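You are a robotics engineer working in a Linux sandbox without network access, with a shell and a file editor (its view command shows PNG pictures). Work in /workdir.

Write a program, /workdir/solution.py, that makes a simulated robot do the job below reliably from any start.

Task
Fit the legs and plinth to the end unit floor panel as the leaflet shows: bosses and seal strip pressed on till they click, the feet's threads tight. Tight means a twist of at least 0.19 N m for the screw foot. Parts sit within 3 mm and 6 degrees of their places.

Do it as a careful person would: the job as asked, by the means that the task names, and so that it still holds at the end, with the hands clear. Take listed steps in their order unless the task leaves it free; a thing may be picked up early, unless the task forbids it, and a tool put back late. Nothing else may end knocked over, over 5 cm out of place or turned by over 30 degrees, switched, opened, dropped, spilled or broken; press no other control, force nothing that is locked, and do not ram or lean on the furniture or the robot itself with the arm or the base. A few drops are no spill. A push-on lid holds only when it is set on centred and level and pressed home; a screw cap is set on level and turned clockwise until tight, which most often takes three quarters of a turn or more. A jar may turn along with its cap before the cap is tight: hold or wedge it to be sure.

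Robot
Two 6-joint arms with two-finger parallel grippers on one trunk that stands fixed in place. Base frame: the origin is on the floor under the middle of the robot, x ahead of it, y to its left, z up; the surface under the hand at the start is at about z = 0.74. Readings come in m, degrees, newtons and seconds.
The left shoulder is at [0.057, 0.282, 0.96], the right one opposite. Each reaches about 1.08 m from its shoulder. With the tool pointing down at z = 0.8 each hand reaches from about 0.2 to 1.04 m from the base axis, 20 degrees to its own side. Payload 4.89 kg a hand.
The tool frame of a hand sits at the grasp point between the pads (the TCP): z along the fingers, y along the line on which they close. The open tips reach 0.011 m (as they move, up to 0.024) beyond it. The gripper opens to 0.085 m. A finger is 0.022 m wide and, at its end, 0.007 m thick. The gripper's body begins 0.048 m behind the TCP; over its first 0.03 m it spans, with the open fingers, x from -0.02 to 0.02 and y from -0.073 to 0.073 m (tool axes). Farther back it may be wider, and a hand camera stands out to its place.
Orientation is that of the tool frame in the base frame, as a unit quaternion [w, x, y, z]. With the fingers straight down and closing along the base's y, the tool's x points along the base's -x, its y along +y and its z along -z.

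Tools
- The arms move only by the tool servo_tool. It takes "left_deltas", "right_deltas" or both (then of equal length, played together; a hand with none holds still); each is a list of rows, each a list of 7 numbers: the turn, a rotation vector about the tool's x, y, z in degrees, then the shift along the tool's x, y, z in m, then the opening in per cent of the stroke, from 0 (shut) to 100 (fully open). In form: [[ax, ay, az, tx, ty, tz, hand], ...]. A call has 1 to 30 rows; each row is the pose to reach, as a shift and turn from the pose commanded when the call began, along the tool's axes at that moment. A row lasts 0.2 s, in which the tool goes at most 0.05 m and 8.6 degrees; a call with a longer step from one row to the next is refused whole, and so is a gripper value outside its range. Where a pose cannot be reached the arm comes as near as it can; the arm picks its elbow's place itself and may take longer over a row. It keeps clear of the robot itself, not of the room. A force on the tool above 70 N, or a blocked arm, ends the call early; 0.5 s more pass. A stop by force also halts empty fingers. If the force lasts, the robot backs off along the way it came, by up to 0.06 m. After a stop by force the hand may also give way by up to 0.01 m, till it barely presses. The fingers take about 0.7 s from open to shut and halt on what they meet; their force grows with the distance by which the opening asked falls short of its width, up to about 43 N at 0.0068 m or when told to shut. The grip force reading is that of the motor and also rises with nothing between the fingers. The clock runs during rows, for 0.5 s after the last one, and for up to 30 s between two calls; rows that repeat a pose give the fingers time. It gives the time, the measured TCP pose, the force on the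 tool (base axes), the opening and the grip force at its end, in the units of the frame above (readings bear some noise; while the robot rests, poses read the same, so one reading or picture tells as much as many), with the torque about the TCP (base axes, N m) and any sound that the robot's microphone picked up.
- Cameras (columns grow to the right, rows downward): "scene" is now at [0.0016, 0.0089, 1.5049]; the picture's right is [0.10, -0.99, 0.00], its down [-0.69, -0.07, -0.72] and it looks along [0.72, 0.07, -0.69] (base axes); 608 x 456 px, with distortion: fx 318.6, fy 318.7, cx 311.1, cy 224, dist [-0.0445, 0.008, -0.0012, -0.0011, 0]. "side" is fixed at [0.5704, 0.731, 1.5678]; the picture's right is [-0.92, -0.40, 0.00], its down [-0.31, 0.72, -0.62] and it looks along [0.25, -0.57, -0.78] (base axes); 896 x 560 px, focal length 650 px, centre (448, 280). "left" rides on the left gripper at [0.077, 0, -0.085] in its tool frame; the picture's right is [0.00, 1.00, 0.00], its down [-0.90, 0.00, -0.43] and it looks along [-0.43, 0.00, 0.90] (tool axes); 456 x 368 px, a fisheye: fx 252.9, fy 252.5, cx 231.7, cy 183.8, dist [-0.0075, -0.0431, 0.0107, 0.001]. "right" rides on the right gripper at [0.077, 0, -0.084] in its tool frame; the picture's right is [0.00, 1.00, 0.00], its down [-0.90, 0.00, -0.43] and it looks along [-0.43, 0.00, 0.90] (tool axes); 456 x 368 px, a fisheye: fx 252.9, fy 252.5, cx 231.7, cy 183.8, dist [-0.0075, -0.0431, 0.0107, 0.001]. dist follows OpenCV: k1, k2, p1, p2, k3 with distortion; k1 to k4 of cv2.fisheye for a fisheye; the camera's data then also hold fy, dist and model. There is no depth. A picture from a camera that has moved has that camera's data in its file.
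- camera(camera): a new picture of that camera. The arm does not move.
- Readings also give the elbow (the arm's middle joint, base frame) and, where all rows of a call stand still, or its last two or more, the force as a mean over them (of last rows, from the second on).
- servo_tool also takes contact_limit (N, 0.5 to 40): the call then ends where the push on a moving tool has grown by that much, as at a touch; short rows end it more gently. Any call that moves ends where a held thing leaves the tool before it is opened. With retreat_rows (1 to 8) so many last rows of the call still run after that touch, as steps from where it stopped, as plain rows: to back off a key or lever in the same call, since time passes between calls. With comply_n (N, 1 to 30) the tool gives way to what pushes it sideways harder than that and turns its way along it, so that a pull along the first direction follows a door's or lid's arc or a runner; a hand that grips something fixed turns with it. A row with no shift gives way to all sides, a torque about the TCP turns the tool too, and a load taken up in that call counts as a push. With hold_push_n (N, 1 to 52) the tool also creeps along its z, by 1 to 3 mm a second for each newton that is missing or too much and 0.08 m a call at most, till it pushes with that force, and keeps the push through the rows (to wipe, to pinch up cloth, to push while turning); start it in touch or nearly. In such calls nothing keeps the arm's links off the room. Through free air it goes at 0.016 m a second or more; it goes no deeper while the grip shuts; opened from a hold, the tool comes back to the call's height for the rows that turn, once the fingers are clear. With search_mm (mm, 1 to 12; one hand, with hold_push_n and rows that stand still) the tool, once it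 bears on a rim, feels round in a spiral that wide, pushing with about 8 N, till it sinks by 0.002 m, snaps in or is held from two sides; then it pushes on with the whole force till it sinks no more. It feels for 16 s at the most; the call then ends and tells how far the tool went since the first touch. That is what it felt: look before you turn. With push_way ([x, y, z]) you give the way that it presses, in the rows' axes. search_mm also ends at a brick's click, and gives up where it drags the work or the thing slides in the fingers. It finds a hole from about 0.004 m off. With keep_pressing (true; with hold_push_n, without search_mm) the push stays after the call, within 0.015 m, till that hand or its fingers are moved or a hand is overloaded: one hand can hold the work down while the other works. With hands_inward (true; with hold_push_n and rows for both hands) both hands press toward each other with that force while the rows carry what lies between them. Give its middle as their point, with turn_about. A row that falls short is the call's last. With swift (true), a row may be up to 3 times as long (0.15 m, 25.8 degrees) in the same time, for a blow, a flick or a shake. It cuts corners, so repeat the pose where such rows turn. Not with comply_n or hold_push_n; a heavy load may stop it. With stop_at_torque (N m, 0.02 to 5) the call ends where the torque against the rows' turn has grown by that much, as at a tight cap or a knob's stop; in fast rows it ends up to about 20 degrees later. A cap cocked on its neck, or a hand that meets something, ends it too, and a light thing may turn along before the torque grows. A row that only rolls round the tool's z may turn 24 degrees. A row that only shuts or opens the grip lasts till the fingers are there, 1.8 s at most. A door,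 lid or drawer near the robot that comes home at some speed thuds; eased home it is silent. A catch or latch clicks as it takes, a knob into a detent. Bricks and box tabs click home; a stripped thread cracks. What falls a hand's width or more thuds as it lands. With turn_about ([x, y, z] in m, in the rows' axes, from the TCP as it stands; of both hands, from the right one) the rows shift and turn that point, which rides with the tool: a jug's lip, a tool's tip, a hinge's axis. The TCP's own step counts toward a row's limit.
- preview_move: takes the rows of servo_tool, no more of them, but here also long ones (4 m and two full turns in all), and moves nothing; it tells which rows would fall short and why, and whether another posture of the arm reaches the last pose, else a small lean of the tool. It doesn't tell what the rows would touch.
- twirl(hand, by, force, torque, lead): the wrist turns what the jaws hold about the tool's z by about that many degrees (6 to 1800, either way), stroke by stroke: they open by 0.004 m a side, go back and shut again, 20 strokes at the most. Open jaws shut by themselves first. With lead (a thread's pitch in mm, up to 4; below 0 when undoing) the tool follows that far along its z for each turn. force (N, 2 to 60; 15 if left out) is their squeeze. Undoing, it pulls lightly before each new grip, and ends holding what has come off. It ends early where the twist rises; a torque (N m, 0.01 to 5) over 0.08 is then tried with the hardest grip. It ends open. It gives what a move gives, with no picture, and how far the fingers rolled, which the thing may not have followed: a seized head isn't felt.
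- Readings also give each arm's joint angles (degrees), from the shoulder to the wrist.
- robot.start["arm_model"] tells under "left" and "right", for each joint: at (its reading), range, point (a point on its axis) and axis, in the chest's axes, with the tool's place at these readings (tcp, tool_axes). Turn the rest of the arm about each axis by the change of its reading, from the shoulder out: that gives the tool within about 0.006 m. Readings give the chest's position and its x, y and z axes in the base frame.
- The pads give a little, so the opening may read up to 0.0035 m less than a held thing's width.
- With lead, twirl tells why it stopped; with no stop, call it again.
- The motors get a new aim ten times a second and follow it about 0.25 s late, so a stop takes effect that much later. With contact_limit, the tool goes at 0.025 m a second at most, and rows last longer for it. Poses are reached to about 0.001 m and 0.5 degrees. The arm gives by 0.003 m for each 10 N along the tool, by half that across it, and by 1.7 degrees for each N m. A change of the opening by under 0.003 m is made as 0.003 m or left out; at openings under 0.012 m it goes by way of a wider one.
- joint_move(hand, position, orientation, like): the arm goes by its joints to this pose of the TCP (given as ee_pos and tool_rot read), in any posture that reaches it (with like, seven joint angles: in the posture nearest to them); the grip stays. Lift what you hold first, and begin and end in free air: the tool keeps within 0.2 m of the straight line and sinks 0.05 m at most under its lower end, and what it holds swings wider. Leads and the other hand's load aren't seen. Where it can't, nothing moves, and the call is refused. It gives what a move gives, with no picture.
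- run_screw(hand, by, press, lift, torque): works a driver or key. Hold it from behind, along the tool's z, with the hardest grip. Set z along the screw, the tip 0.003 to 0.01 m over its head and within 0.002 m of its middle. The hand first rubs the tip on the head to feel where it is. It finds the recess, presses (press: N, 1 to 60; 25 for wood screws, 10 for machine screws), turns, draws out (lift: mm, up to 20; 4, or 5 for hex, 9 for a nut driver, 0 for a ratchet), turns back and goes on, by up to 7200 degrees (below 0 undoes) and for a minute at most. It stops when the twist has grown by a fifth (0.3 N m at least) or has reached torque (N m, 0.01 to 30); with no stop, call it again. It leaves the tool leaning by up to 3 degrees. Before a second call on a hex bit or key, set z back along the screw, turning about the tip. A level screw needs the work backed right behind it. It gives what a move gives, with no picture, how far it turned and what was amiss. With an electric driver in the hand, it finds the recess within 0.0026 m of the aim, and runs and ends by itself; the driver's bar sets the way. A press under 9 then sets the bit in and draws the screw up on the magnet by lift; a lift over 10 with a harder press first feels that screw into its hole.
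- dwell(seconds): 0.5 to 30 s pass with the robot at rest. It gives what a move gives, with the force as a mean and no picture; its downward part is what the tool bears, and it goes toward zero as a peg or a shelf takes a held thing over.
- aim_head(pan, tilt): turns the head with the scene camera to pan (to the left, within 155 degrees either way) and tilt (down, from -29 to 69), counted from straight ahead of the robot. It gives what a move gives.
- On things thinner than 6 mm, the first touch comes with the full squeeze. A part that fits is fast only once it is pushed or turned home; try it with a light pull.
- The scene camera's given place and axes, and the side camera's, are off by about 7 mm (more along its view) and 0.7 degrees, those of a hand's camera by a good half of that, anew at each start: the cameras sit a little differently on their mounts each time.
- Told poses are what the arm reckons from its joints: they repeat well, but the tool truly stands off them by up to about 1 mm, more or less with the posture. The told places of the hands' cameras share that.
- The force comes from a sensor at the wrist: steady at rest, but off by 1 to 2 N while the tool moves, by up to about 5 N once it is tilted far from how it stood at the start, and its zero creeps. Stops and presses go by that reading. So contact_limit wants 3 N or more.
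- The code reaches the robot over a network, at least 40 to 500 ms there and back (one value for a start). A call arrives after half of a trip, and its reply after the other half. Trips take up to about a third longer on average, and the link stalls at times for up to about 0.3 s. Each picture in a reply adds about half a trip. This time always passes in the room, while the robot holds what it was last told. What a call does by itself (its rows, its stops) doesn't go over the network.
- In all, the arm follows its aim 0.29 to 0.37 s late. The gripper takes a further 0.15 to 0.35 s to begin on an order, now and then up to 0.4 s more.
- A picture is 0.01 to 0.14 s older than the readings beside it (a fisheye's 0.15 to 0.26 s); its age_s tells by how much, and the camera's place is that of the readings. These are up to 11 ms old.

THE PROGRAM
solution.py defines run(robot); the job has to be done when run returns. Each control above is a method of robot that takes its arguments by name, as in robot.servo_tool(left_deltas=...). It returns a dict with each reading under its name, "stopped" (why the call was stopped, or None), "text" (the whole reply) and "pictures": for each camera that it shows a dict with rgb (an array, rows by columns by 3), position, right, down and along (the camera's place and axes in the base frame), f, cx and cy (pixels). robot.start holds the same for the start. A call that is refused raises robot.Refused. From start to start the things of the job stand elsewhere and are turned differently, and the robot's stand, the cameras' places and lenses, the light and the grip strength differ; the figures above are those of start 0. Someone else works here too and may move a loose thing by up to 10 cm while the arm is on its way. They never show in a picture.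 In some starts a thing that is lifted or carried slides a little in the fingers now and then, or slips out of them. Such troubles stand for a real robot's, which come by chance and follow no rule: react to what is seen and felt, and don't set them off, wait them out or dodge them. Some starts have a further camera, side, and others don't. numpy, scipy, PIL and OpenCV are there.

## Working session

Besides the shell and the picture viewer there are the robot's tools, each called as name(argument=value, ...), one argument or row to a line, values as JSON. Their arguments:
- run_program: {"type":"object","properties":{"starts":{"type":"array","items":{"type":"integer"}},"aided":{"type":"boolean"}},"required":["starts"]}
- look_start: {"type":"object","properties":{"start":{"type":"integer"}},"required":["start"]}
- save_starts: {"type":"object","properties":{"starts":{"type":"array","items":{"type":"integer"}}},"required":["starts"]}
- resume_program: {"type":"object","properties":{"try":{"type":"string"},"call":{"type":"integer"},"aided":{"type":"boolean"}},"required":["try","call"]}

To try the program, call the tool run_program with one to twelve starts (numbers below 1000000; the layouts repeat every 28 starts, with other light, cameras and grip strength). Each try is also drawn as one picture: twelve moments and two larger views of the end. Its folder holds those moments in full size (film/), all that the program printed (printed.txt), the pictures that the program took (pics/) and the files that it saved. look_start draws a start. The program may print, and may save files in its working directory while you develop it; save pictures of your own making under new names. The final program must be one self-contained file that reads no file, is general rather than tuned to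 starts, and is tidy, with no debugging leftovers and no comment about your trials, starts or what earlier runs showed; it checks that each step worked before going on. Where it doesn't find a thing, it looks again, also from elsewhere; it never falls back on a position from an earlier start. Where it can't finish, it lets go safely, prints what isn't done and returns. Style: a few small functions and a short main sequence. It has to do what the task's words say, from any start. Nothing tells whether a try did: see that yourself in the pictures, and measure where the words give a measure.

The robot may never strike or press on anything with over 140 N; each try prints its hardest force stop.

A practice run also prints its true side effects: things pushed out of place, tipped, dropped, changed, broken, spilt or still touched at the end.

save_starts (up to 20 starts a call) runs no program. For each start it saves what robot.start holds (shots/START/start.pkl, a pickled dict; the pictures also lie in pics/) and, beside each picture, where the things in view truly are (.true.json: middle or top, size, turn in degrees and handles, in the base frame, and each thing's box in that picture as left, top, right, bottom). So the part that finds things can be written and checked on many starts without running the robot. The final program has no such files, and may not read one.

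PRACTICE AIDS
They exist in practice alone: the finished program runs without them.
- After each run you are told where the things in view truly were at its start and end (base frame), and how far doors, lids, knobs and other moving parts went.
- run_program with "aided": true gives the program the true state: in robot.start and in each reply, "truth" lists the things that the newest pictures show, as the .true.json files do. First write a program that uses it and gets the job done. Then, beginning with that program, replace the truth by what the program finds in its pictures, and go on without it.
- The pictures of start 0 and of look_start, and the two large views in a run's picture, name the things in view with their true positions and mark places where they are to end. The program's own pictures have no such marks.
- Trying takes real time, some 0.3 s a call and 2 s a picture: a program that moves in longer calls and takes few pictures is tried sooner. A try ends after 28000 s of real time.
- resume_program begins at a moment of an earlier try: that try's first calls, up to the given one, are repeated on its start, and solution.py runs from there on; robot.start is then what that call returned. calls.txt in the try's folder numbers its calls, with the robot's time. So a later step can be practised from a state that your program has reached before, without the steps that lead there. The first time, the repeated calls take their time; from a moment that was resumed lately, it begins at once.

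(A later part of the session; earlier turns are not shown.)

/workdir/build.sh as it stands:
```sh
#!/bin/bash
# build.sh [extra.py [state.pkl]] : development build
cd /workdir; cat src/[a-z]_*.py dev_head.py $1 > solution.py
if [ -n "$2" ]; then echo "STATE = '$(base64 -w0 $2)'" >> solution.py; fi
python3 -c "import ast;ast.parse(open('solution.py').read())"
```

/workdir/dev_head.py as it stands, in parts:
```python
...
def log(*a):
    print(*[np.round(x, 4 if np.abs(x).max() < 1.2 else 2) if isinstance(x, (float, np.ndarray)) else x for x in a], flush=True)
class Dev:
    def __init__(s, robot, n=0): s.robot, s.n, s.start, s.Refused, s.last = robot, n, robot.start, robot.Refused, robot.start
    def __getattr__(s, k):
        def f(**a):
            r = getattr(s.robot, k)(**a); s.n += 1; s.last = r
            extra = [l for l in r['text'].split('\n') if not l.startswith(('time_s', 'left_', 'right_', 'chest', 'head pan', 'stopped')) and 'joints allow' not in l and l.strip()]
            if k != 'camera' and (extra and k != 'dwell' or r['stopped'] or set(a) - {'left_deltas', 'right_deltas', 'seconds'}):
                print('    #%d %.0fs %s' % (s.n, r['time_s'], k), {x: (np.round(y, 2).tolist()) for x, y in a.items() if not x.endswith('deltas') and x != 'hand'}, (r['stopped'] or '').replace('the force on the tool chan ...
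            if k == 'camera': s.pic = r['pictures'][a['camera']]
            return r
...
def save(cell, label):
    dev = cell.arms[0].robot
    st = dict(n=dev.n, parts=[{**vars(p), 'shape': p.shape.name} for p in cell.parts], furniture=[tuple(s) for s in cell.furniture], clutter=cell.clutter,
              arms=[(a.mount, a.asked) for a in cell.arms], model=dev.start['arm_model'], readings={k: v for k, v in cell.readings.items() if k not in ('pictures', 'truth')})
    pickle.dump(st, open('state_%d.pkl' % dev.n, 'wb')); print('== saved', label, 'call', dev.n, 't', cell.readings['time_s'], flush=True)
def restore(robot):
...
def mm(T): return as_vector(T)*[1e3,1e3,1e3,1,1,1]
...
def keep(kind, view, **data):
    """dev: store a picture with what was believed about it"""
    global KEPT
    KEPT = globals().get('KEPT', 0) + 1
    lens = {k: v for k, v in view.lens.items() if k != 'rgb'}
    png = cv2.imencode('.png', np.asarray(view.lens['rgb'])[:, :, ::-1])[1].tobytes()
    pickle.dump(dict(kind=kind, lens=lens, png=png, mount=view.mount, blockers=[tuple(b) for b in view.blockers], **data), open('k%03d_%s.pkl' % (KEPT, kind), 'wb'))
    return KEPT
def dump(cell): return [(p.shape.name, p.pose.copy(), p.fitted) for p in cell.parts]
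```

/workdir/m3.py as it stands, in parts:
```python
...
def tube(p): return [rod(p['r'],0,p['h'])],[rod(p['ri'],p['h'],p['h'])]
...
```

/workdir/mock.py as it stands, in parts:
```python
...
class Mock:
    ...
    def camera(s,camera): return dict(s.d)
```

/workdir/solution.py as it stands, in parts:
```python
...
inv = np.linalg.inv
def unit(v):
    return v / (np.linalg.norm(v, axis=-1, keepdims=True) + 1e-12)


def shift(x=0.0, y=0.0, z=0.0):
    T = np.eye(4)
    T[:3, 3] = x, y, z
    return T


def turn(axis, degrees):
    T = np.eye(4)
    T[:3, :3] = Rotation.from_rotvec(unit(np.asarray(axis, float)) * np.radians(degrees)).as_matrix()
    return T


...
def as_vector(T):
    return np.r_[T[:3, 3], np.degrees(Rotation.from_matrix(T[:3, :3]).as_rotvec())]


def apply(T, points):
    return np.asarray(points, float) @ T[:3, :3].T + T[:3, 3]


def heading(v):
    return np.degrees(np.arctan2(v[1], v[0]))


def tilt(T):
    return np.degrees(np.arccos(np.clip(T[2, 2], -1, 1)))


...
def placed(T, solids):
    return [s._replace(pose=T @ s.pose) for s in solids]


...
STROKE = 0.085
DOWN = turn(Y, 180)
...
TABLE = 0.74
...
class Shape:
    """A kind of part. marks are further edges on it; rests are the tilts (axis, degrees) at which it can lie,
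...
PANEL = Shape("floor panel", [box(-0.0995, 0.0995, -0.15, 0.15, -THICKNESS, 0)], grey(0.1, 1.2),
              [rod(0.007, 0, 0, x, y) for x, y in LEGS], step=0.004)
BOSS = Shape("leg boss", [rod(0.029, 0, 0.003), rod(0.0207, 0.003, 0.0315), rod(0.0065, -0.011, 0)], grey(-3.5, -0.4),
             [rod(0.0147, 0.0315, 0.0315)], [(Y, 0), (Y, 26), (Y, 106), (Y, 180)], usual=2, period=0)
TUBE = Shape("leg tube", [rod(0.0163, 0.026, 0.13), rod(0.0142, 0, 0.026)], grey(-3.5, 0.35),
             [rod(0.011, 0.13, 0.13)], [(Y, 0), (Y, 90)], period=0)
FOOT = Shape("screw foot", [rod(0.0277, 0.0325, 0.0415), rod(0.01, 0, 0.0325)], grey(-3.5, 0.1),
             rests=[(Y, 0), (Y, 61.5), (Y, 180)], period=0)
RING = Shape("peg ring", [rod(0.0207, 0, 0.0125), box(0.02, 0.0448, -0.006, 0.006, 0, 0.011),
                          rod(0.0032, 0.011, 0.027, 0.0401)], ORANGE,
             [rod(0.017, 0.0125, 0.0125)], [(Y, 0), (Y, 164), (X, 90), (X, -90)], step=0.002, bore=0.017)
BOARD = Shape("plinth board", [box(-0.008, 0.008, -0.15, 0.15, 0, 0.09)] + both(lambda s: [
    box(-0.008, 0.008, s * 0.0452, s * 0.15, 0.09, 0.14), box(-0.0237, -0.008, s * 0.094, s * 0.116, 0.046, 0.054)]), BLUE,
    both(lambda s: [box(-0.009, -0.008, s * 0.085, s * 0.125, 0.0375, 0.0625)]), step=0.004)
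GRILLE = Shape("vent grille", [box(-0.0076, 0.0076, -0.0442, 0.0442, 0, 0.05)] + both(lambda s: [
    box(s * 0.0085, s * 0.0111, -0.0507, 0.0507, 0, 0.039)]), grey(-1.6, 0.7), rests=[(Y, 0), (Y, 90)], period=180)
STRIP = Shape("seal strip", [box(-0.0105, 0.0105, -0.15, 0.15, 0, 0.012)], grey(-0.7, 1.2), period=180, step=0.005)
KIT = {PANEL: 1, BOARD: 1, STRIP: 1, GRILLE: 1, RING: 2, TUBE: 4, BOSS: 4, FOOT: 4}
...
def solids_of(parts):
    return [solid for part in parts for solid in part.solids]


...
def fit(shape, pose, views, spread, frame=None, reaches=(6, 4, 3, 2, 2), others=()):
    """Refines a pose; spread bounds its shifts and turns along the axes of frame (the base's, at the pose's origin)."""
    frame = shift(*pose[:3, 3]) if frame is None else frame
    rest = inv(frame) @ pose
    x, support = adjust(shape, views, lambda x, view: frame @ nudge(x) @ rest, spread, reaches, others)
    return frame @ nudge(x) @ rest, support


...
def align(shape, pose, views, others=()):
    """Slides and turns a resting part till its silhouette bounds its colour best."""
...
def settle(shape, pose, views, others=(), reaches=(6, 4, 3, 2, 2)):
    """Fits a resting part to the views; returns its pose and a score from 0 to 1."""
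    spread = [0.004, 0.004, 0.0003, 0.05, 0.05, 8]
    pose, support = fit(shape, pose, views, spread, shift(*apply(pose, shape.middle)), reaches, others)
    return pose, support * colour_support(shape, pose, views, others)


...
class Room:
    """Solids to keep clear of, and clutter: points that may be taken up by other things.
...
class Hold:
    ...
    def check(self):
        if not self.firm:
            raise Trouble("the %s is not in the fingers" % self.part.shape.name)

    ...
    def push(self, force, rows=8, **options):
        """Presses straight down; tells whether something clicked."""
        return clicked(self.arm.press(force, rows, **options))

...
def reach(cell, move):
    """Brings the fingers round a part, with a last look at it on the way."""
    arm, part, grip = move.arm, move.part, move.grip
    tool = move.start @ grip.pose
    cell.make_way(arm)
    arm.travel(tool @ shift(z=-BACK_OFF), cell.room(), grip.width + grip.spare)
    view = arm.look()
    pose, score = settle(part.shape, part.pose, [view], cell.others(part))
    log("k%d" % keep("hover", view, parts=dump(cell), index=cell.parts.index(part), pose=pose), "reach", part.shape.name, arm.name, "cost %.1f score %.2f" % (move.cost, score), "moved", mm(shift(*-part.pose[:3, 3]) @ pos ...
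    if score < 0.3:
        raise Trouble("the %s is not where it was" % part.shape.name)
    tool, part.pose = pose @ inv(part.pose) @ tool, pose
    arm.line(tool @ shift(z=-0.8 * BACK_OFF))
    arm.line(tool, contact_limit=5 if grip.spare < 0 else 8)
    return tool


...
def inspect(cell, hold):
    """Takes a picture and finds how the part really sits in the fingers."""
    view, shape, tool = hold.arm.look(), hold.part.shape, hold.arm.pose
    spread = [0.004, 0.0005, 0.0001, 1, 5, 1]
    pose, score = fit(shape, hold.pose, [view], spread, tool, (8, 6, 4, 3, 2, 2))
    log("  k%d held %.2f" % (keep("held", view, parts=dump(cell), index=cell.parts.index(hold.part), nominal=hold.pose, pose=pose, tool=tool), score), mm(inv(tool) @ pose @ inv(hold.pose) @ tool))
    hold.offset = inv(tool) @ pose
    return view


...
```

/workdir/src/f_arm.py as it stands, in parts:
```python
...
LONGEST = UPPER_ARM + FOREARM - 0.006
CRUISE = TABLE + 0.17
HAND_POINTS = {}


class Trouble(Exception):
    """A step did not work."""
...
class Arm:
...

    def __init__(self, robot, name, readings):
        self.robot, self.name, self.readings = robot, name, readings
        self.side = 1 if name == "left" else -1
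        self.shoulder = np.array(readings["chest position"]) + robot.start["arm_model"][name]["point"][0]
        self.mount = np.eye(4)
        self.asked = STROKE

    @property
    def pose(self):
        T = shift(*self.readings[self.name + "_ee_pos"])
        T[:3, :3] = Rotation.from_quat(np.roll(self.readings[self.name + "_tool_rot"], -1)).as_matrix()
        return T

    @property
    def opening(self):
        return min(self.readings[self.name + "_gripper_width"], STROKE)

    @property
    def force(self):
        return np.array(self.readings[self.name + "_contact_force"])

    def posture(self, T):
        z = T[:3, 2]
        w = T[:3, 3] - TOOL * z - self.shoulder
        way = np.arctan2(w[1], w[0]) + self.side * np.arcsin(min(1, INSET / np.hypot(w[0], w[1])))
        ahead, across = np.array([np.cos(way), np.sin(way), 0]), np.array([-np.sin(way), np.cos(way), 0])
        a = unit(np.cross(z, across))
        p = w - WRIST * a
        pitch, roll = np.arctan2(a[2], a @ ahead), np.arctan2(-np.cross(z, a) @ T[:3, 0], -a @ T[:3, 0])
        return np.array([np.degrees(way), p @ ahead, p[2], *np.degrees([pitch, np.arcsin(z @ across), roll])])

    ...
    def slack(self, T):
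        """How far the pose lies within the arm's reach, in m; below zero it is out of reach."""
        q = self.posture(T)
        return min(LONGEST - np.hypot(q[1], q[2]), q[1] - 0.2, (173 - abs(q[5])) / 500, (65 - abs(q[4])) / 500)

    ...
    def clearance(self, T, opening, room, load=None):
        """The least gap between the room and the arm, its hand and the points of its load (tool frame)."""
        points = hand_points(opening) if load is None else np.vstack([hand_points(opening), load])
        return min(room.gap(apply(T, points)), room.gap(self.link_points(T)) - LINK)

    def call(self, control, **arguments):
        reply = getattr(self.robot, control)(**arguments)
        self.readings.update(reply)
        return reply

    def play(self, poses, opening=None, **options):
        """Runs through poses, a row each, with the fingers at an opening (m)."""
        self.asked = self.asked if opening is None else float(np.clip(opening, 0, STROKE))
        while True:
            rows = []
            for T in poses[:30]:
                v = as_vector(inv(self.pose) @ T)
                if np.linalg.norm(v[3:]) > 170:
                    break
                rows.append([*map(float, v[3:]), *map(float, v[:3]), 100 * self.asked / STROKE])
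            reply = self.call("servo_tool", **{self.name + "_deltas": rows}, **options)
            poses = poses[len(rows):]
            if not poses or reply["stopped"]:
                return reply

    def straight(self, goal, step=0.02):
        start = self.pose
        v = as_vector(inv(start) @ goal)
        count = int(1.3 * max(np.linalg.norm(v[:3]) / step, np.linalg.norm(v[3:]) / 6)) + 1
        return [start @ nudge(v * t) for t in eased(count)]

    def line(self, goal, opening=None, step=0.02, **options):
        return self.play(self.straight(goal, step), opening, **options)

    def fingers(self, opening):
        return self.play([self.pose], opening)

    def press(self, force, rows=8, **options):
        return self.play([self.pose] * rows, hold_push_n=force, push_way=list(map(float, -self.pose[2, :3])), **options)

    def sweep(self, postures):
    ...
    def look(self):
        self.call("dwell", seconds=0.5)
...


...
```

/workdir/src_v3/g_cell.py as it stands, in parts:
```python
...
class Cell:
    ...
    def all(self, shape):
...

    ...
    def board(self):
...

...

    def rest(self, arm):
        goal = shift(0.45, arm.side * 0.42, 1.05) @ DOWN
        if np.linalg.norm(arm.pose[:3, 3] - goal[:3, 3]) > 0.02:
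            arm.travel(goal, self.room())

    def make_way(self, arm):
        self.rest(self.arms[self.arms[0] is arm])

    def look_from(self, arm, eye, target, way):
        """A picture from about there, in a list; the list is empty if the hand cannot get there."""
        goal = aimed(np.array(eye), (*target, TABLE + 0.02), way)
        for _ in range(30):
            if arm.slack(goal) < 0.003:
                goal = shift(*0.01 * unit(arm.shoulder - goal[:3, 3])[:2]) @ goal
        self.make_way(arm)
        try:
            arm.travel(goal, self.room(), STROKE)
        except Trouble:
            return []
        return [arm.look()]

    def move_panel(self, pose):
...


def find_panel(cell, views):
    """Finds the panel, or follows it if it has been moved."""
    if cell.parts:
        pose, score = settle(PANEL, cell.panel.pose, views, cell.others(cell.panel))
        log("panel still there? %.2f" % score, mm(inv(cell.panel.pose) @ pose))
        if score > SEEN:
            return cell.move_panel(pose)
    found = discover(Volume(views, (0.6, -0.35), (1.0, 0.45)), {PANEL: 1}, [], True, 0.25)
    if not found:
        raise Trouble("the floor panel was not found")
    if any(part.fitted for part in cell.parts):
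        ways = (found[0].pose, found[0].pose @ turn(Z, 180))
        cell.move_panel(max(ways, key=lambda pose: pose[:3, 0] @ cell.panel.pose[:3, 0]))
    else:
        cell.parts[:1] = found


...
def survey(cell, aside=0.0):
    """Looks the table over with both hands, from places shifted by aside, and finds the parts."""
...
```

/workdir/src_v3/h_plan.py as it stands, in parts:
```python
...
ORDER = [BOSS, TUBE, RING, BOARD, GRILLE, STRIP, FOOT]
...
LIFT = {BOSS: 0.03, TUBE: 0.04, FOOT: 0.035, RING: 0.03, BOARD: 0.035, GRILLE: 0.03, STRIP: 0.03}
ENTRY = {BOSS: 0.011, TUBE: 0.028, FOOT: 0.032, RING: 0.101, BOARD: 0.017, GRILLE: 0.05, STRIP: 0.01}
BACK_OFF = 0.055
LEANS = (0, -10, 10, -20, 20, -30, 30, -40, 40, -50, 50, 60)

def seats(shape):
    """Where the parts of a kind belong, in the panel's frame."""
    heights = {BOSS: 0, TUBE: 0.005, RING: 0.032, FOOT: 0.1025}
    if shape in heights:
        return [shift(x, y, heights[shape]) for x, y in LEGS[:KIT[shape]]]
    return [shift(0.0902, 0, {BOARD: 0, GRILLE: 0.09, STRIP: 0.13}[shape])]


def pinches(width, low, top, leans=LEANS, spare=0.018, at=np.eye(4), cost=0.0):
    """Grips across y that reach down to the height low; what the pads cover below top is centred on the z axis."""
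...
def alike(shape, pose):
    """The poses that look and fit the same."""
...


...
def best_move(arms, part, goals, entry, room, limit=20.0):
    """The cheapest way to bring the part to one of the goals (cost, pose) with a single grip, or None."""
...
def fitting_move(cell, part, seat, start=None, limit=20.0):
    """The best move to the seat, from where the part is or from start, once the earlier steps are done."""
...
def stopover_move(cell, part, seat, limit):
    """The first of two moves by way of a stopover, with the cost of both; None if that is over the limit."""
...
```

```bash
cd /workdir && python3 - <<'E'
p='src/f_arm.py'; s=open(p).read()
s=s.replace('''        self.asked = STROKE

''','''        self.asked = STROKE
        self.release = None  # while the fingers are round something: the opening that frees them

''',1)
s=s.replace('''    def posture(self, T):''','''    @property
    def twist(self):
        return self.readings[self.name + "_torque"][2]

    def posture(self, T):''',1)
s=s.replace('''    def press(self, force, rows=8, **options):
        return self.play([self.pose] * rows, hold_push_n=force, push_way=list(map(float, -self.pose[2, :3])), **options)
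''','''    def press(self, force, poses, **options):
        """Runs through poses while pushing straight down."""
        return self.play(poses, hold_push_n=force, push_way=list(map(float, -self.pose[2, :3])), **options)

    def close_in(self, goal, opening):
        """The last of the way to a grip."""
        self.release = opening
        self.line(goal @ shift(z=-0.8 * BACK_OFF), opening)
        self.line(goal, contact_limit=8)
        if np.linalg.norm(self.pose[:3, 3] - goal[:3, 3]) > 0.005:
            raise Trouble("the %s hand met something on its way in" % self.name)

    def withdraw(self):
        if self.release is not None:
            self.fingers(self.release)
            self.line(self.pose @ shift(z=-BACK_OFF))
            self.release = None
''')
s=s.replace("CRUISE = TABLE + 0.17\n","CRUISE = TABLE + 0.17\nBACK_OFF = 0.055\n")
open(p,'w').write(s)

p='src/g_cell.py'; s=open(p).read()
s=s.replace('''    def rest(self, arm):
        goal = shift(0.45, arm.side * 0.42, 1.05) @ DOWN
        if np.linalg.norm(arm.pose[:3, 3] - goal[:3, 3]) > 0.02:
            arm.travel(goal, self.room())

    def make_way(self, arm):
        self.rest(self.arms[self.arms[0] is arm])
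''','''    def other(self, arm):
        return self.arms[self.arms[0] is arm]

    def travel(self, arm, goal, opening=None):
        """Moves a hand, with what it holds, clear of all else."""
        other, hold = self.other(arm), self.hold if self.hold and self.hold.arm is arm else None
        solids = self.furniture + self.others(hold and hold.part) + other.solids(other.pose, other.opening)
        arm.travel(goal, Room(solids, self.clutter), opening, hold and apply(hold.offset, hold.part.shape.points))

    def rest(self, arm):
        goal = shift(0.45, arm.side * 0.42, 1.05) @ DOWN
        if np.linalg.norm(arm.pose[:3, 3] - goal[:3, 3]) > 0.02:
            self.travel(arm, goal)
''')
s=s.replace('''        self.make_way(arm)
        try:
            arm.travel(goal, self.room(), STROKE)''','''        self.rest(self.other(arm))
        try:
            self.travel(arm, goal, STROKE)''')
open(p,'w').write(s)

p='src/h_plan.py'; s=open(p).read()
s=s.replace("FOOT: 0.032, RING: 0.101, BOARD: 0.017, GRILLE: 0.05, STRIP: 0.01}","FOOT: 0.02, RING: 0.101, BOARD: 0.017, GRILLE: 0.05, STRIP: 0.009}")
s=s.replace("BACK_OFF = 0.055\n","")
s=s.replace('''"""Where the parts of a kind belong, in the panel's frame."""''','''"""Where the parts of a kind belong, in the panel's frame; for a foot, where its thread begins to bite."""''')
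s=s.replace("FOOT: 0.1025}","FOOT: 0.115}").replace("STRIP: 0.13}","STRIP: 0.132}")
open(p,'w').write(s)
E
cat > src/i_skills.py <<'E'


# ---------------------------------------------------------------- taking, carrying and letting go

class Hold:
    """A part in a hand: offset is its pose in the tool's frame, home where it was taken from."""

    def __init__(self, move, tool):
        self.arm, self.part, self.grip = move.arm, move.part, move.grip
        self.home = tool @ inv(move.grip.pose)
        x, _, z = (inv(self.arm.pose) @ tool)[:3, 3]
        self.offset = shift(x, 0, z) @ inv(move.grip.pose)

    @property
    def pose(self):
        return self.arm.pose @ self.offset

    @property
    def firm(self):
        return abs(self.arm.opening - self.grip.width) < 0.005

    def check(self):
        if not self.firm:
            raise Trouble("the %s is not in the fingers" % self.part.shape.name)

    def move(self, pose, **options):
        self.arm.line(pose @ inv(self.offset), **options)
        self.check()

    def push(self, force, rows=8):
        """Presses straight down; tells whether something clicked."""
        text = self.arm.press(force, [self.arm.pose] * rows)["text"]
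        return any(line.startswith("heard") and ("snap" in line or "click" in line) for line in text.splitlines())

    def height(self, goal):
        return self.pose[2, 3] - goal[2, 3]


def grasp(cell, move):
    """Takes hold of a part, with a last look at it on the way."""
    arm, part, grip = move.arm, move.part, move.grip
    tool = move.start @ grip.pose
    cell.rest(cell.other(arm))
    cell.travel(arm, tool @ shift(z=-BACK_OFF), grip.width + grip.spare)
    view = arm.look()
    pose, score = settle(part.shape, part.pose, [view], cell.others(part))
    log("k%d" % keep("hover", view, parts=dump(cell), index=cell.parts.index(part), pose=pose), "reach", part.shape.name, arm.name, "cost %.1f lean %d score %.2f" % (move.cost, 180 - tilt(tool), score), "moved", mm(shift(*-part.pose[:3, 3]) @ pose @ inv(part.pose) @ shift(*part.pose[:3, 3])), "at", pose[:3, 3], true_of(cell, part.shape, pose))
    if score < 0.3:
        raise Trouble("the %s is not where it was" % part.shape.name)
    tool, part.pose = pose @ inv(part.pose) @ tool, pose
    arm.close_in(tool, grip.width + grip.spare)
    arm.fingers(STROKE if grip.spare < 0 else 0)
    hold = cell.hold = Hold(move, tool)
    log("  width", arm.opening, "off", 1000 * as_vector(inv(tool) @ arm.pose)[:3], arm.force)
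    hold.check()
    return hold


def pick(cell, move):
    hold = grasp(cell, move)
    hold.move(shift(z=LIFT[move.part.shape]) @ hold.pose, step=0.01)
    return hold


def inspect(cell, hold):
    """Takes a picture and finds how the part really sits in the fingers."""
    view, shape, tool = hold.arm.look(), hold.part.shape, hold.arm.pose
    hold.check()
    spread = [0.004, 0.0005, 0.0001, 1, 5, 1]
    pose, score = fit(shape, hold.pose, [view], spread, tool, (8, 6, 4, 3, 2, 2))
    log("  k%d held %.2f" % (keep("held", view, parts=dump(cell), index=cell.parts.index(hold.part), nominal=hold.pose, pose=pose, tool=tool), score), mm(inv(tool) @ pose @ inv(hold.pose) @ tool), true_of(cell, shape, pose))
    hold.offset = inv(tool) @ pose
    return view


def carry(cell, hold, pose):
    cell.travel(hold.arm, pose @ inv(hold.offset))
    hold.check()
    return inspect(cell, hold)


def let_go(cell, hold, pose):
    hold.part.pose, cell.hold = pose, None
    hold.arm.withdraw()


def set_down(cell, hold, pose):
    carry(cell, hold, shift(z=LIFT[hold.part.shape]) @ pose)
    hold.move(shift(z=0.02) @ pose)
    hold.move(shift(z=-0.005) @ pose, contact_limit=4)
    log("  set down at", 1000 * hold.height(pose), hold.arm.force)
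    let_go(cell, hold, pose)


def park(cell, move):
    set_down(cell, pick(cell, move), move.goal)
E
cat > src/j_steps.py <<'E'


# ---------------------------------------------------------------- fitting a part

PLINTH = (BOARD, GRILLE, STRIP)
# The pushes (N) that send a part home; bosses and the strip take the next one until they click.
PUSHES = {BOSS: (30, 38), TUBE: (15,), RING: (), BOARD: (), GRILLE: (6,), STRIP: (20, 28, 36), FOOT: (5,)}


def sight_assembly(cell, views):
    """Corrects the place of the panel, with all that is fitted to it."""
    panel, hold = cell.panel.pose, cell.hold
    legs = [part for part in cell.parts if part.fitted and part.shape not in PLINTH]
    whole = Shape("assembly", PANEL.solids + placed(inv(panel), solids_of(legs)), None, PANEL.marks, step=0.004)
    others = cell.others(cell.panel, *legs, hold and hold.part)
    pose, score = fit(whole, panel, views, [0.003, 0.003, 0.0005, 0.1, 0.1, 1], others=others)
    log("  k%d assembly %.2f" % (keep("assembly", views[0], parts=dump(cell), pose=pose), score), mm(inv(panel) @ pose), true_of(cell, PANEL, pose))
    if score < 0.25:
        raise Trouble("the floor panel is not where it was")
    cell.move_panel(pose)


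def sight_board(cell, views):
    """Corrects the place of the board, which stands loosely on its pegs, and of what is fitted to it."""
    riders = [part for part in cell.parts if part.shape in PLINTH and part.fitted]
    others = cell.others(*riders, cell.hold and cell.hold.part)
    start = align(BOARD, cell.panel.pose @ seats(BOARD)[0], views, others)
    pose, score = fit(BOARD, start, views, [0.003, 0.003, 0.001, 0.3, 0.05, 1], reaches=(6, 5, 4, 3, 3, 2, 2), others=others)
    log("  k%s board %.2f" % ([keep("board", v, parts=dump(cell), pose=pose) for v in views], score), mm(inv(cell.panel.pose) @ pose), true_of(cell, BOARD, pose))
    if score < 0.3:
        raise Trouble("the plinth board is not where it was")
    change = pose @ inv(cell.board.pose)
    for part in riders:
        part.pose = change @ part.pose


def line_up(cell, hold, seat):
    """Brings the part over its seat and looks at both; returns the pose in which it belongs."""
    shape, views = hold.part.shape, []
    onto_board = shape in (GRILLE, STRIP)
    for aside in (0.026, -0.026) if onto_board else (0,):
        views.append(carry(cell, hold, cell.panel.pose @ shift(aside, 0, ENTRY[shape] + 0.014) @ seat))
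        views[-1].blockers += placed(hold.pose, shape.solids)
    sight_assembly(cell, views)
    if not onto_board:
        return cell.panel.pose @ seat
    sight_board(cell, views)
    return cell.board.pose @ inv(seats(BOARD)[0]) @ seat


def aims(hold, goal):
    """The goal, then poses a little aside of it, the likeliest first."""
    shape = hold.part.shape
    step = 0.002 if shape is BOARD else 0.001
    across = unit(hold.arm.pose[:3, 1] * [1, 1, 0])
    cells = itertools.product([0] if shape is STRIP else range(-4, 5), range(-3, 4))
    for a, b in sorted(cells, key=lambda c: np.hypot(c[0], 1.3 * c[1]))[:25]:
        yield shift(*step * (a * np.cross(across, Z) + b * across)) @ goal


def lower(hold, aim):
    """Lowers the part till it touches, and eases it past catches; tells whether it went in."""
    shape = hold.part.shape
    for _ in range(4):
        hold.move(shift(z=-0.006) @ aim, contact_limit=7 if shape is BOARD else 5)
        stuck = hold.height(aim)
        log("    touch", 1000 * (hold.pose - aim)[:3, 3], hold.arm.force)
        if stuck < min(ENTRY[shape] - 0.004, 0.008):
            return True
        if shape in PLINTH and stuck > ENTRY[shape] - 0.005:
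            return False
        hold.push(5, 3)
        if hold.height(aim) > stuck - 0.001:
            return False
    return False


def enter(hold, goal):
    above = shift(z=ENTRY[hold.part.shape] + 0.005)
    hold.move(shift(z=0.004) @ above @ goal)
    for aim in aims(hold, goal):
        log("   aim", 1000 * (aim - goal)[:2, 3])
        hold.move(above @ aim)
        if lower(hold, aim):
            return
        hold.move(shift(z=-hold.height(above @ aim)) @ hold.pose)
    raise Trouble("the %s does not go in" % hold.part.shape.name)


def press_home(hold, goal):
    shape = hold.part.shape
    clicked = any(hold.push(force) for force in PUSHES[shape])
    log("   home", clicked, 1000 * (hold.pose - goal)[:3, 3], hold.arm.force)
    if PUSHES[shape]:
        hold.push(1, 4)
    if shape in (BOSS, STRIP) and not clicked:
        raise Trouble("the %s did not click" % shape.name)


def choose(cell, shape, seat, dear=20.0):
    """The best move of a loose part to the seat. Where there is none, or it is too dear, one is set down anew first."""
    loose = [part for part in cell.all(shape) if not part.fitted]
    if not loose:
        raise Trouble("no loose %s was found" % shape.name)
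    best = first = None
    for part in loose:
        best = fitting_move(cell, part, seat, limit=best.cost if best else 20) or best
    if not best or best.cost > dear:
        for part in loose:
            first = stopover_move(cell, part, seat, first.cost if first else best.cost - 1 if best else 20) or first
    if first:
        park(cell, first)
        best = fitting_move(cell, first.part, seat)
    if not best:
        raise Trouble("no hand can bring a %s to its place" % shape.name)
    return best


def fit_part(cell, shape, seat):
    move = choose(cell, shape, seat)
    seat = inv(cell.panel.pose) @ move.goal
    hold = pick(cell, move)
    goal = line_up(cell, hold, seat)
    enter(hold, goal)
    press_home(hold, goal)
    let_go(cell, hold, goal)
    move.part.fitted = True
    log("  after", after(cell, move.part, move.arm))


def centre_board(cell):
    """Looks at the plinth, and slides it along to its place by the strip if it has strayed."""
    for _ in range(3):
        panel, strip = cell.panel.pose, cell.all(STRIP)[0]
        x, y = cell.board.pose[:2, 3]
        arm = cell.arms[int(y < 0)]
        views = sum((cell.look_from(arm, (x - 0.13, y + side, 1.06), (x - 0.02, y + side), 0) for side in (0.08, -0.08)), [])
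        if not views:
            raise Trouble("the plinth cannot be seen")
        sight_assembly(cell, views)
        sight_board(cell, views)
        astray = (inv(panel) @ cell.board.pose)[1, 3]
        if abs(astray) < 0.0015:
            return
        back = shift(*-astray * panel[:3, 1])
        move = best_move(cell.arms, strip, [(0, pose) for pose in alike(STRIP, strip.pose)], 0, cell.room(strip))
        if not move:
            raise Trouble("the plinth cannot be reached")
        hold = grasp(cell, move)
        hold.move(back @ hold.pose)
        let_go(cell, hold, strip.pose)
    raise Trouble("the plinth does not stay in its place")
E
cat > src/k_feet.py <<'E'


# ---------------------------------------------------------------- screwing the feet in

PITCH, THREAD, TIGHT = 0.004, 0.0125, 0.35
DISC, DISC_OPEN, TUBE_OPEN = 0.0554, 0.067, 0.0415
NOTCH = 8


def sweep(arm, foot, room, enough=40):
    """The longest run of tool poses, clockwise by NOTCH degrees, through which the arm can turn a foot."""
    best = []
    for grip in pinches(DISC, 0.032, 0.0415, (0, -15, -30, -45, -55)):
        poses = [foot @ turn(Z, -way) @ grip.pose for way in range(0, 360, NOTCH)]
        free = [min(arm.slack(S) for S in (T, shift(z=THREAD) @ T @ shift(z=-BACK_OFF))) > 0.002
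                and arm.clearance(T, DISC_OPEN, room) > 0.002 for T in poses]
        for ok, run in itertools.groupby(zip(free * 2, poses * 2), lambda pair: pair[0]):
            best = max(best, [T for _, T in run][:len(poses)] if ok else [], key=len)
        if len(best) >= enough:
            break
    return best


def tube_holds(cell, tube):
    """The arms and tool poses that can hold a tube from the side, those with the most room first."""
    room, found = cell.room(tube), []
    for arm, lean, height, way in itertools.product(cell.arms, (-75, -67, -60, -52, -45, 60, 70), (0.075, 0.09), range(0, 360, 4)):
        T = tube.pose @ turn(Z, way) @ shift(z=height) @ DOWN @ turn(Y, lean) @ shift(z=-0.0135)
        gap = slack = min(arm.slack(T), arm.slack(T @ shift(z=-BACK_OFF)))
        for back in (0, 0.025, BACK_OFF):
            if gap > 0.002:
                gap = min(gap, arm.clearance(T @ shift(z=-back), TUBE_OPEN, room))
        if gap > 0.002:
            found.append((min(gap, 0.01) + 0.03 * min(slack, 0.06) - 1e-5 * lean, arm, T))
            log("", end="") if False else None
    return [entry[1:] for entry in sorted(found, key=lambda entry: -entry[0])]


def two_hands(cell, tube, foot):
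    """The arm that holds the tube, its pose, and the poses through which the other arm turns the foot."""
    for arm, T in tube_holds(cell, tube)[:60]:
        holding = [solid._replace(half=solid.half + 0.006) for solid in arm.solids(T, TUBE_OPEN)]
        poses = sweep(cell.other(arm), foot.pose, Room(cell.furniture + cell.others(foot) + holding, cell.clutter), 6)
        if len(poses) >= 4:
            log("  holder", arm.name, "lean %d heading %d gap %.1f" % (180 - tilt(T), heading(T[:3, 2]), 1000 * arm.clearance(T, TUBE_OPEN, cell.room(tube))), "turner lean %d n %d" % (180 - tilt(poses[0]), len(poses)))
            return arm, T, poses[max(0, len(poses) // 2 - 3):][:6]
    raise Trouble("the hands cannot both get at a leg")


def reach_leg(cell, arm, tool, opening):
    """Brings the fingers round a leg; returns by how much a look on the way corrected the leg's place."""
    before = cell.panel.pose
    cell.travel(arm, tool @ shift(z=-BACK_OFF), opening)
    sight_assembly(cell, [arm.look()])
    change = cell.panel.pose @ inv(before)
    arm.close_in(change @ tool, opening)
    return change


def stroke(arm, poses, push, torque):
    """Grips the foot, turns it through the poses and lets go. Returns how far it sank, and whether it came tight."""
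    arm.fingers(0)
    if abs(arm.opening - DISC) > 0.004:
        raise Trouble("the screw foot is not in the fingers")
    top = arm.pose[2, 3]
    stopped = arm.press(push, poses, stop_at_torque=torque)["stopped"]
    log("    turned", len(poses), "sank %.1f" % (1000 * (top - arm.pose[2, 3])), arm.force, arm.twist)
    arm.press(1, [arm.pose] * 3)
    sank = top - arm.pose[2, 3]
    arm.fingers(DISC_OPEN)
    return sank, "torque" in (stopped or "")


def go_back(arm, poses):
    """Takes the open hand back to the first of the poses."""
    here = min(range(len(poses)), key=lambda i: np.linalg.norm(poses[i] - arm.pose))
    arm.play(arm.straight(poses[here]) + poses[here::-1])


def run_down(cell, foot, seat):
    """Turns a foot down its thread with one hand; a push keeps the tube from turning along."""
    end = cell.panel.pose @ shift(z=-THREAD) @ seat
    arm, poses = max(((arm, sweep(arm, end, cell.room(foot))) for arm in cell.arms), key=lambda pair: len(pair[1]))
    log("  run down", arm.name, len(poses), "lean %d" % (180 - tilt(poses[0])) if poses else "")
    if len(poses) < 4:
        raise Trouble("no hand can turn a foot")
    left = foot.pose[2, 3] - end[2, 3]
    cell.rest(cell.other(arm))
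    change = reach_leg(cell, arm, shift(z=left) @ poses[0], DISC_OPEN)
    for _ in range(20):
        run = [change @ shift(z=left) @ T for T in poses[:int(left / PITCH * 360 / NOTCH) + 6]]
        go_back(arm, run)
        sank, tight = stroke(arm, run[1:], 22, TIGHT)
        left = max(0, left - sank)
        foot.pose = cell.panel.pose @ shift(z=left - THREAD) @ seat
        log("    left %.1f" % (1000 * left), true_leg(cell, arm, foot))
        if tight or left < 0.001 or sank < 0.3 * PITCH * len(run) * NOTCH / 360:
            break
    arm.withdraw()
E
sed -i '/log("", end="") if False else None/d' src/k_feet.py
cat > src/l_main.py <<'E'


# ---------------------------------------------------------------- the job

def clear_hands(cell):
    """Puts back what a hand still holds, and draws both hands out."""
    hold = cell.hold
    if hold and hold.firm and not hold.part.fitted:
        try:
            clear = max(hold.pose[2, 3], hold.clear_height)
            hold.move(shift(z=clear - hold.pose[2, 3]) @ hold.pose, step=0.01)
            set_down(cell, hold, hold.home)
        except Trouble as trouble:
            print("While putting back:", trouble)
    cell.hold = None
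    for arm in sorted(cell.arms, key=lambda arm: -arm.pose[2, 3]):
        arm.withdraw()


def attempt(cell, step, *arguments):
    """Does a step. If it fails, the hands are cleared, the table is looked over anew, and it is tried again."""
    for aside in (None, 0, 0.03, -0.03, 0.015):
        try:
            if aside is not None:
                clear_hands(cell)
                survey(cell, aside)
            return step(cell, *arguments)
        except Trouble as trouble:
            print("Trouble:", trouble)
            last = trouble
    raise last


def find_kit(cell):
    if not cell.parts:
        survey(cell)
    for shape, count in KIT.items():
        if len(cell.all(shape)) < count:
            raise Trouble("a %s was not found" % shape.name)
E
python3 - <<'E'
p='/workdir/src/i_skills.py'; s=open(p).read()
s=s.replace('''        self.home = tool @ inv(move.grip.pose)
''','''        self.home = tool @ inv(move.grip.pose)
        self.clear_height = self.home[2, 3] + LIFT[move.part.shape]
''')
open(p,'w').write(s)
p='/workdir/src/j_steps.py'; s=open(p).read()
s=s.replace('''    hold.move(shift(z=0.004) @ above @ goal)
    for aim''','''    hold.move(shift(z=0.004) @ above @ goal)
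    hold.clear_height = hold.pose[2, 3] + 0.005
    for aim''')
open(p,'w').write(s)
E
cat >> dev_head.py <<'E'
TRUE_NAMES = {PANEL: 'floor panel', BOSS: 'boss', TUBE: 'tube', FOOT: 'foot', RING: 'ring', BOARD: 'board', GRILLE: 'grille', STRIP: 'strip'}
def true_of(cell, shape, pose):
    """dev: true centre minus believed centre (mm), yaw error, true tilt"""
    c = apply(pose, (shape.points.min(0) + shape.points.max(0)) / 2)
    ts = [t for t in cell.arms[0].robot.truth if TRUE_NAMES[shape] in t['name']]
    if not ts: return ''
    t = min(ts, key=lambda t: np.linalg.norm(t['centre'] - c)); d = 1000 * (t['centre'] - c)
    if np.linalg.norm(d) > 40: return '| true none'
    return '| true %s %s tilt %d/%d' % (d.round(1), 'yaw %.0f' % ((t['yaw'] + 90 - heading(pose[:3, 0]) + 90) % 180 - 90) if shape.period else '', t['tilt'], tilt(pose))
def true_leg(cell, arm, foot):
    arm.robot.camera(camera=arm.name)
    return [(t['name'][-4:], (1000 * (t['centre'] - foot.pose[:3, 3])).round(1).tolist(), t['yaw'], t['tilt']) for t in arm.robot.truth if np.linalg.norm(np.array(t['centre'])[:2] - foot.pose[:2, 3]) < 0.02]
def after(cell, part, arm):
    v = arm.look(); p, s = fit(part.shape, part.pose, [v], [.002, .002, .002, 1, 1, 4], others=cell.others(part))
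    return 'k%d %.2f %s %s t=%.0f' % (keep('after', v, parts=dump(cell), index=cell.parts.index(part), pose=p), s, mm(inv(part.pose) @ p).round(1), true_of(cell, part.shape, part.pose), cell.readings['time_s'])
E
python3 - <<'E'
p='/workdir/dev_head.py'; s=open(p).read()
s=s.replace("robot.start, robot.Refused, robot.start\n","robot.start, robot.Refused, robot.start; s.truth = robot.start.get('truth') or []\n")
s=s.replace("            if k == 'camera': s.pic = r['pictures'][a['camera']]","            if k == 'camera': s.pic = r['pictures'][a['camera']]; s.truth = r.get('truth') or []")
s=s.replace("""set(a) - {'left_deltas', 'right_deltas', 'seconds'}):""","""set(a) - {'left_deltas', 'right_deltas', 'seconds', 'contact_limit', 'hold_push_n', 'push_way'}):""").replace("or r['stopped'] or","or r['stopped'] and 'changed by as much' not in r['stopped'] or")
open(p,'w').write(s)
E
cat > main1.py <<'E'
def run(robot):
    cell, resumed = restore(robot)
    attempt(cell, find_kit); save(cell, 'survey')
    for shape in ORDER:
        if shape is TUBE and not any(p.fitted for p in cell.all(TUBE)):
            for flat in (STRIP, GRILLE):
                attempt(cell, choose, flat, seats(flat)[0], 5)
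        if shape is FOOT and not any(p.fitted for p in cell.all(FOOT)):
            attempt(cell, centre_board); save(cell, 'centred')
        for seat in seats(shape)[sum(p.fitted for p in cell.all(shape)):1 if shape is FOOT else 4]:
            attempt(cell, fit_part, shape, seat)
        save(cell, shape.name)
    foot = [p for p in cell.all(FOOT) if p.fitted][0]
    run_down(cell, foot, seats(FOOT)[0]); save(cell, 'run down')
E
./build.sh main1.py; python3 -m pyflakes solution.py 2>&1 | head; sed -n 1,22p dev_head.py
```

```text
python3.13: No module named pyflakes
import pickle, os, time, base64
np.set_printoptions(suppress=True, precision=4, linewidth=200)
def log(*a):
    print(*[np.round(x, 4 if np.abs(x).max() < 1.2 else 2) if isinstance(x, (float, np.ndarray)) else x for x in a], flush=True)
class Dev:
    def __init__(s, robot, n=0): s.robot, s.n, s.start, s.Refused, s.last = robot, n, robot.start, robot.Refused, robot.start; s.truth = robot.start.get('truth') or []
    def __getattr__(s, k):
        def f(**a):
            r = getattr(s.robot, k)(**a); s.n += 1; s.last = r
            extra = [l for l in r['text'].split('\n') if not l.startswith(('time_s', 'left_', 'right_', 'chest', 'head pan', 'stopped')) and 'joints allow' not in l and l.strip()]
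            if k != 'camera' and (extra and k != 'dwell' or r['stopped'] and 'changed by as much' not in r['stopped'] or set(a) - {'left_deltas', 'right_deltas', 'seconds', 'contact_limit', 'hold_push_n', 'push_way'}):
                print('    #%d %.0fs %s' % (s.n, r['time_s'], k), {x: (np.round(y, 2).tolist()) for x, y in a.items() if not x.endswith('deltas') and x != 'hand'}, (r['stopped'] or '').replace('the force on the tool changed by as much as was asked; the commanded pose now lies on the row'+chr(39)+'s line, as far along as the tool got', 'TOUCH'), ' / '.join(extra)[:400], flush=True)
            if k == 'camera': s.pic = r['pictures'][a['camera']]; s.truth = r.get('truth') or []
            return r
        return f
SHAPES = {s.name: s for s in KIT}
def save(cell, label):
    dev = cell.arms[0].robot
    st = dict(n=dev.n, parts=[{**vars(p), 'shape': p.shape.name} for p in cell.parts], furniture=[tuple(s) for s in cell.furniture], clutter=cell.clutter,
              arms=[(a.mount, a.asked) for a in cell.arms], model=dev.start['arm_model'], readings={k: v for k, v in cell.readings.items() if k not in ('pictures', 'truth')})
    pickle.dump(st, open('state_%d.pkl' % dev.n, 'wb')); print('== saved', label, 'call', dev.n, 't', cell.readings['time_s'], flush=True)
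def restore(robot):
```

```bash
cd /workdir && python3 - <<'E'
def sub(p,a,b):
    p='/workdir/src/'+p; s=open(p).read(); assert a in s,(p,a); open(p,'w').write(s.replace(a,b,1))
sub('f_arm.py','''        reply = getattr(self.robot, control)(**arguments)
''','''        try:
            reply = getattr(self.robot, control)(**arguments)
        except self.robot.Refused as refusal:
            raise Trouble("the robot refused: %s" % refusal)
''')
sub('f_arm.py','''            rows = []
            for T in poses[:30]:''','''            first = as_vector(inv(self.pose) @ poses[0])
            if np.linalg.norm(first[:3]) > 0.049 or np.linalg.norm(first[3:]) > 8.5:
                poses = self.straight(poses[0], 0.04) + poses[1:]
            rows = []
            for T in poses[:30]:''')
sub('i_skills.py','''    hold.move(shift(z=0.02) @ pose)
''','''    hold.move(shift(z=LIFT[hold.part.shape] - 0.004) @ pose)
''')
sub('j_steps.py','''        views.append(carry(cell, hold, cell.panel.pose @ shift(aside, 0, ENTRY[shape] + 0.014) @ seat))
        views[-1].blockers += placed(hold.pose, shape.solids)
''','''        over = cell.panel.pose @ shift(aside, 0, ENTRY[shape] + 0.014) @ seat
        if hold.arm.slack(over @ inv(hold.offset)) > -0.005:
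            views.append(carry(cell, hold, over))
            views[-1].blockers += placed(hold.pose, shape.solids)
    if not views:
        raise Trouble("the place of the %s is out of reach" % shape.name)
''')
sub('j_steps.py','''    others = cell.others(*riders, cell.hold and cell.hold.part)''','''    others = cell.others(cell.board, *cell.all(GRILLE), cell.hold and cell.hold.part)''')
sub('j_steps.py','''        panel, strip = cell.panel.pose, cell.all(STRIP)[0]
''','')
sub('j_steps.py','''        astray = (inv''','''        panel, strip = cell.panel.pose, cell.all(STRIP)[0]
        astray = (inv''')
sub('k_feet.py','''def go_back(arm, poses):
    """Takes the open hand back to the first of the poses."""
    here = min(range(len(poses)), key=lambda i: np.linalg.norm(poses[i] - arm.pose))
    arm.play(arm.straight(poses[here]) + poses[here::-1])
''','''def go_back(arm, poses, first):
    """Takes the open hand back along the poses."""
    here = min(range(first, len(poses)), key=lambda i: np.linalg.norm(poses[i] - arm.pose))
    arm.play(poses[first:here + 1][::-1])
''')
sub('k_feet.py','''        run = [change @ shift(z=left) @ T for T in poses[:int(left / PITCH * 360 / NOTCH) + 6]]
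        go_back(arm, run)
        sank, tight = stroke(arm, run[1:], 22, TIGHT)''','''        run = [change @ shift(z=left) @ T for T in poses]
        first = max(0, len(run) - int(left / PITCH * 360 / NOTCH) - 6)
        go_back(arm, run, first)
        run = run[first + 1:]
        sank, tight = stroke(arm, run, 22, TIGHT)''')
sub('l_main.py','(None, 0, 0.03, -0.03, 0.015)','(None, 0.02, -0.02, 0, 0.04)')
E
cat > undef.py <<'E'
import ast,builtins,sys,symtable
src=open('solution.py').read(); top=symtable.symtable(src,'s','exec')
defined={s.get_name() for s in top.get_symbols() if s.is_assigned() or s.is_imported() or s.is_namespace()}|set(dir(builtins))|{'KEPT','STATE'}
used=set()
def walk(t):
    for s in t.get_symbols():
        if s.is_referenced() and (s.is_global() or t is top):
            used.add(s.get_name())
            if s.get_name() not in defined: print('undefined',s.get_name(),'in',t.get_name())
    for c in t.get_children(): walk(c)
walk(top)
print('unused:',sorted(defined-used-set(dir(builtins))))
E
./build.sh main1.py; python3 undef.py
```

```text
unused: ['os', 'run', 'time', 'truth', 'two_hands', 'wrap']
```

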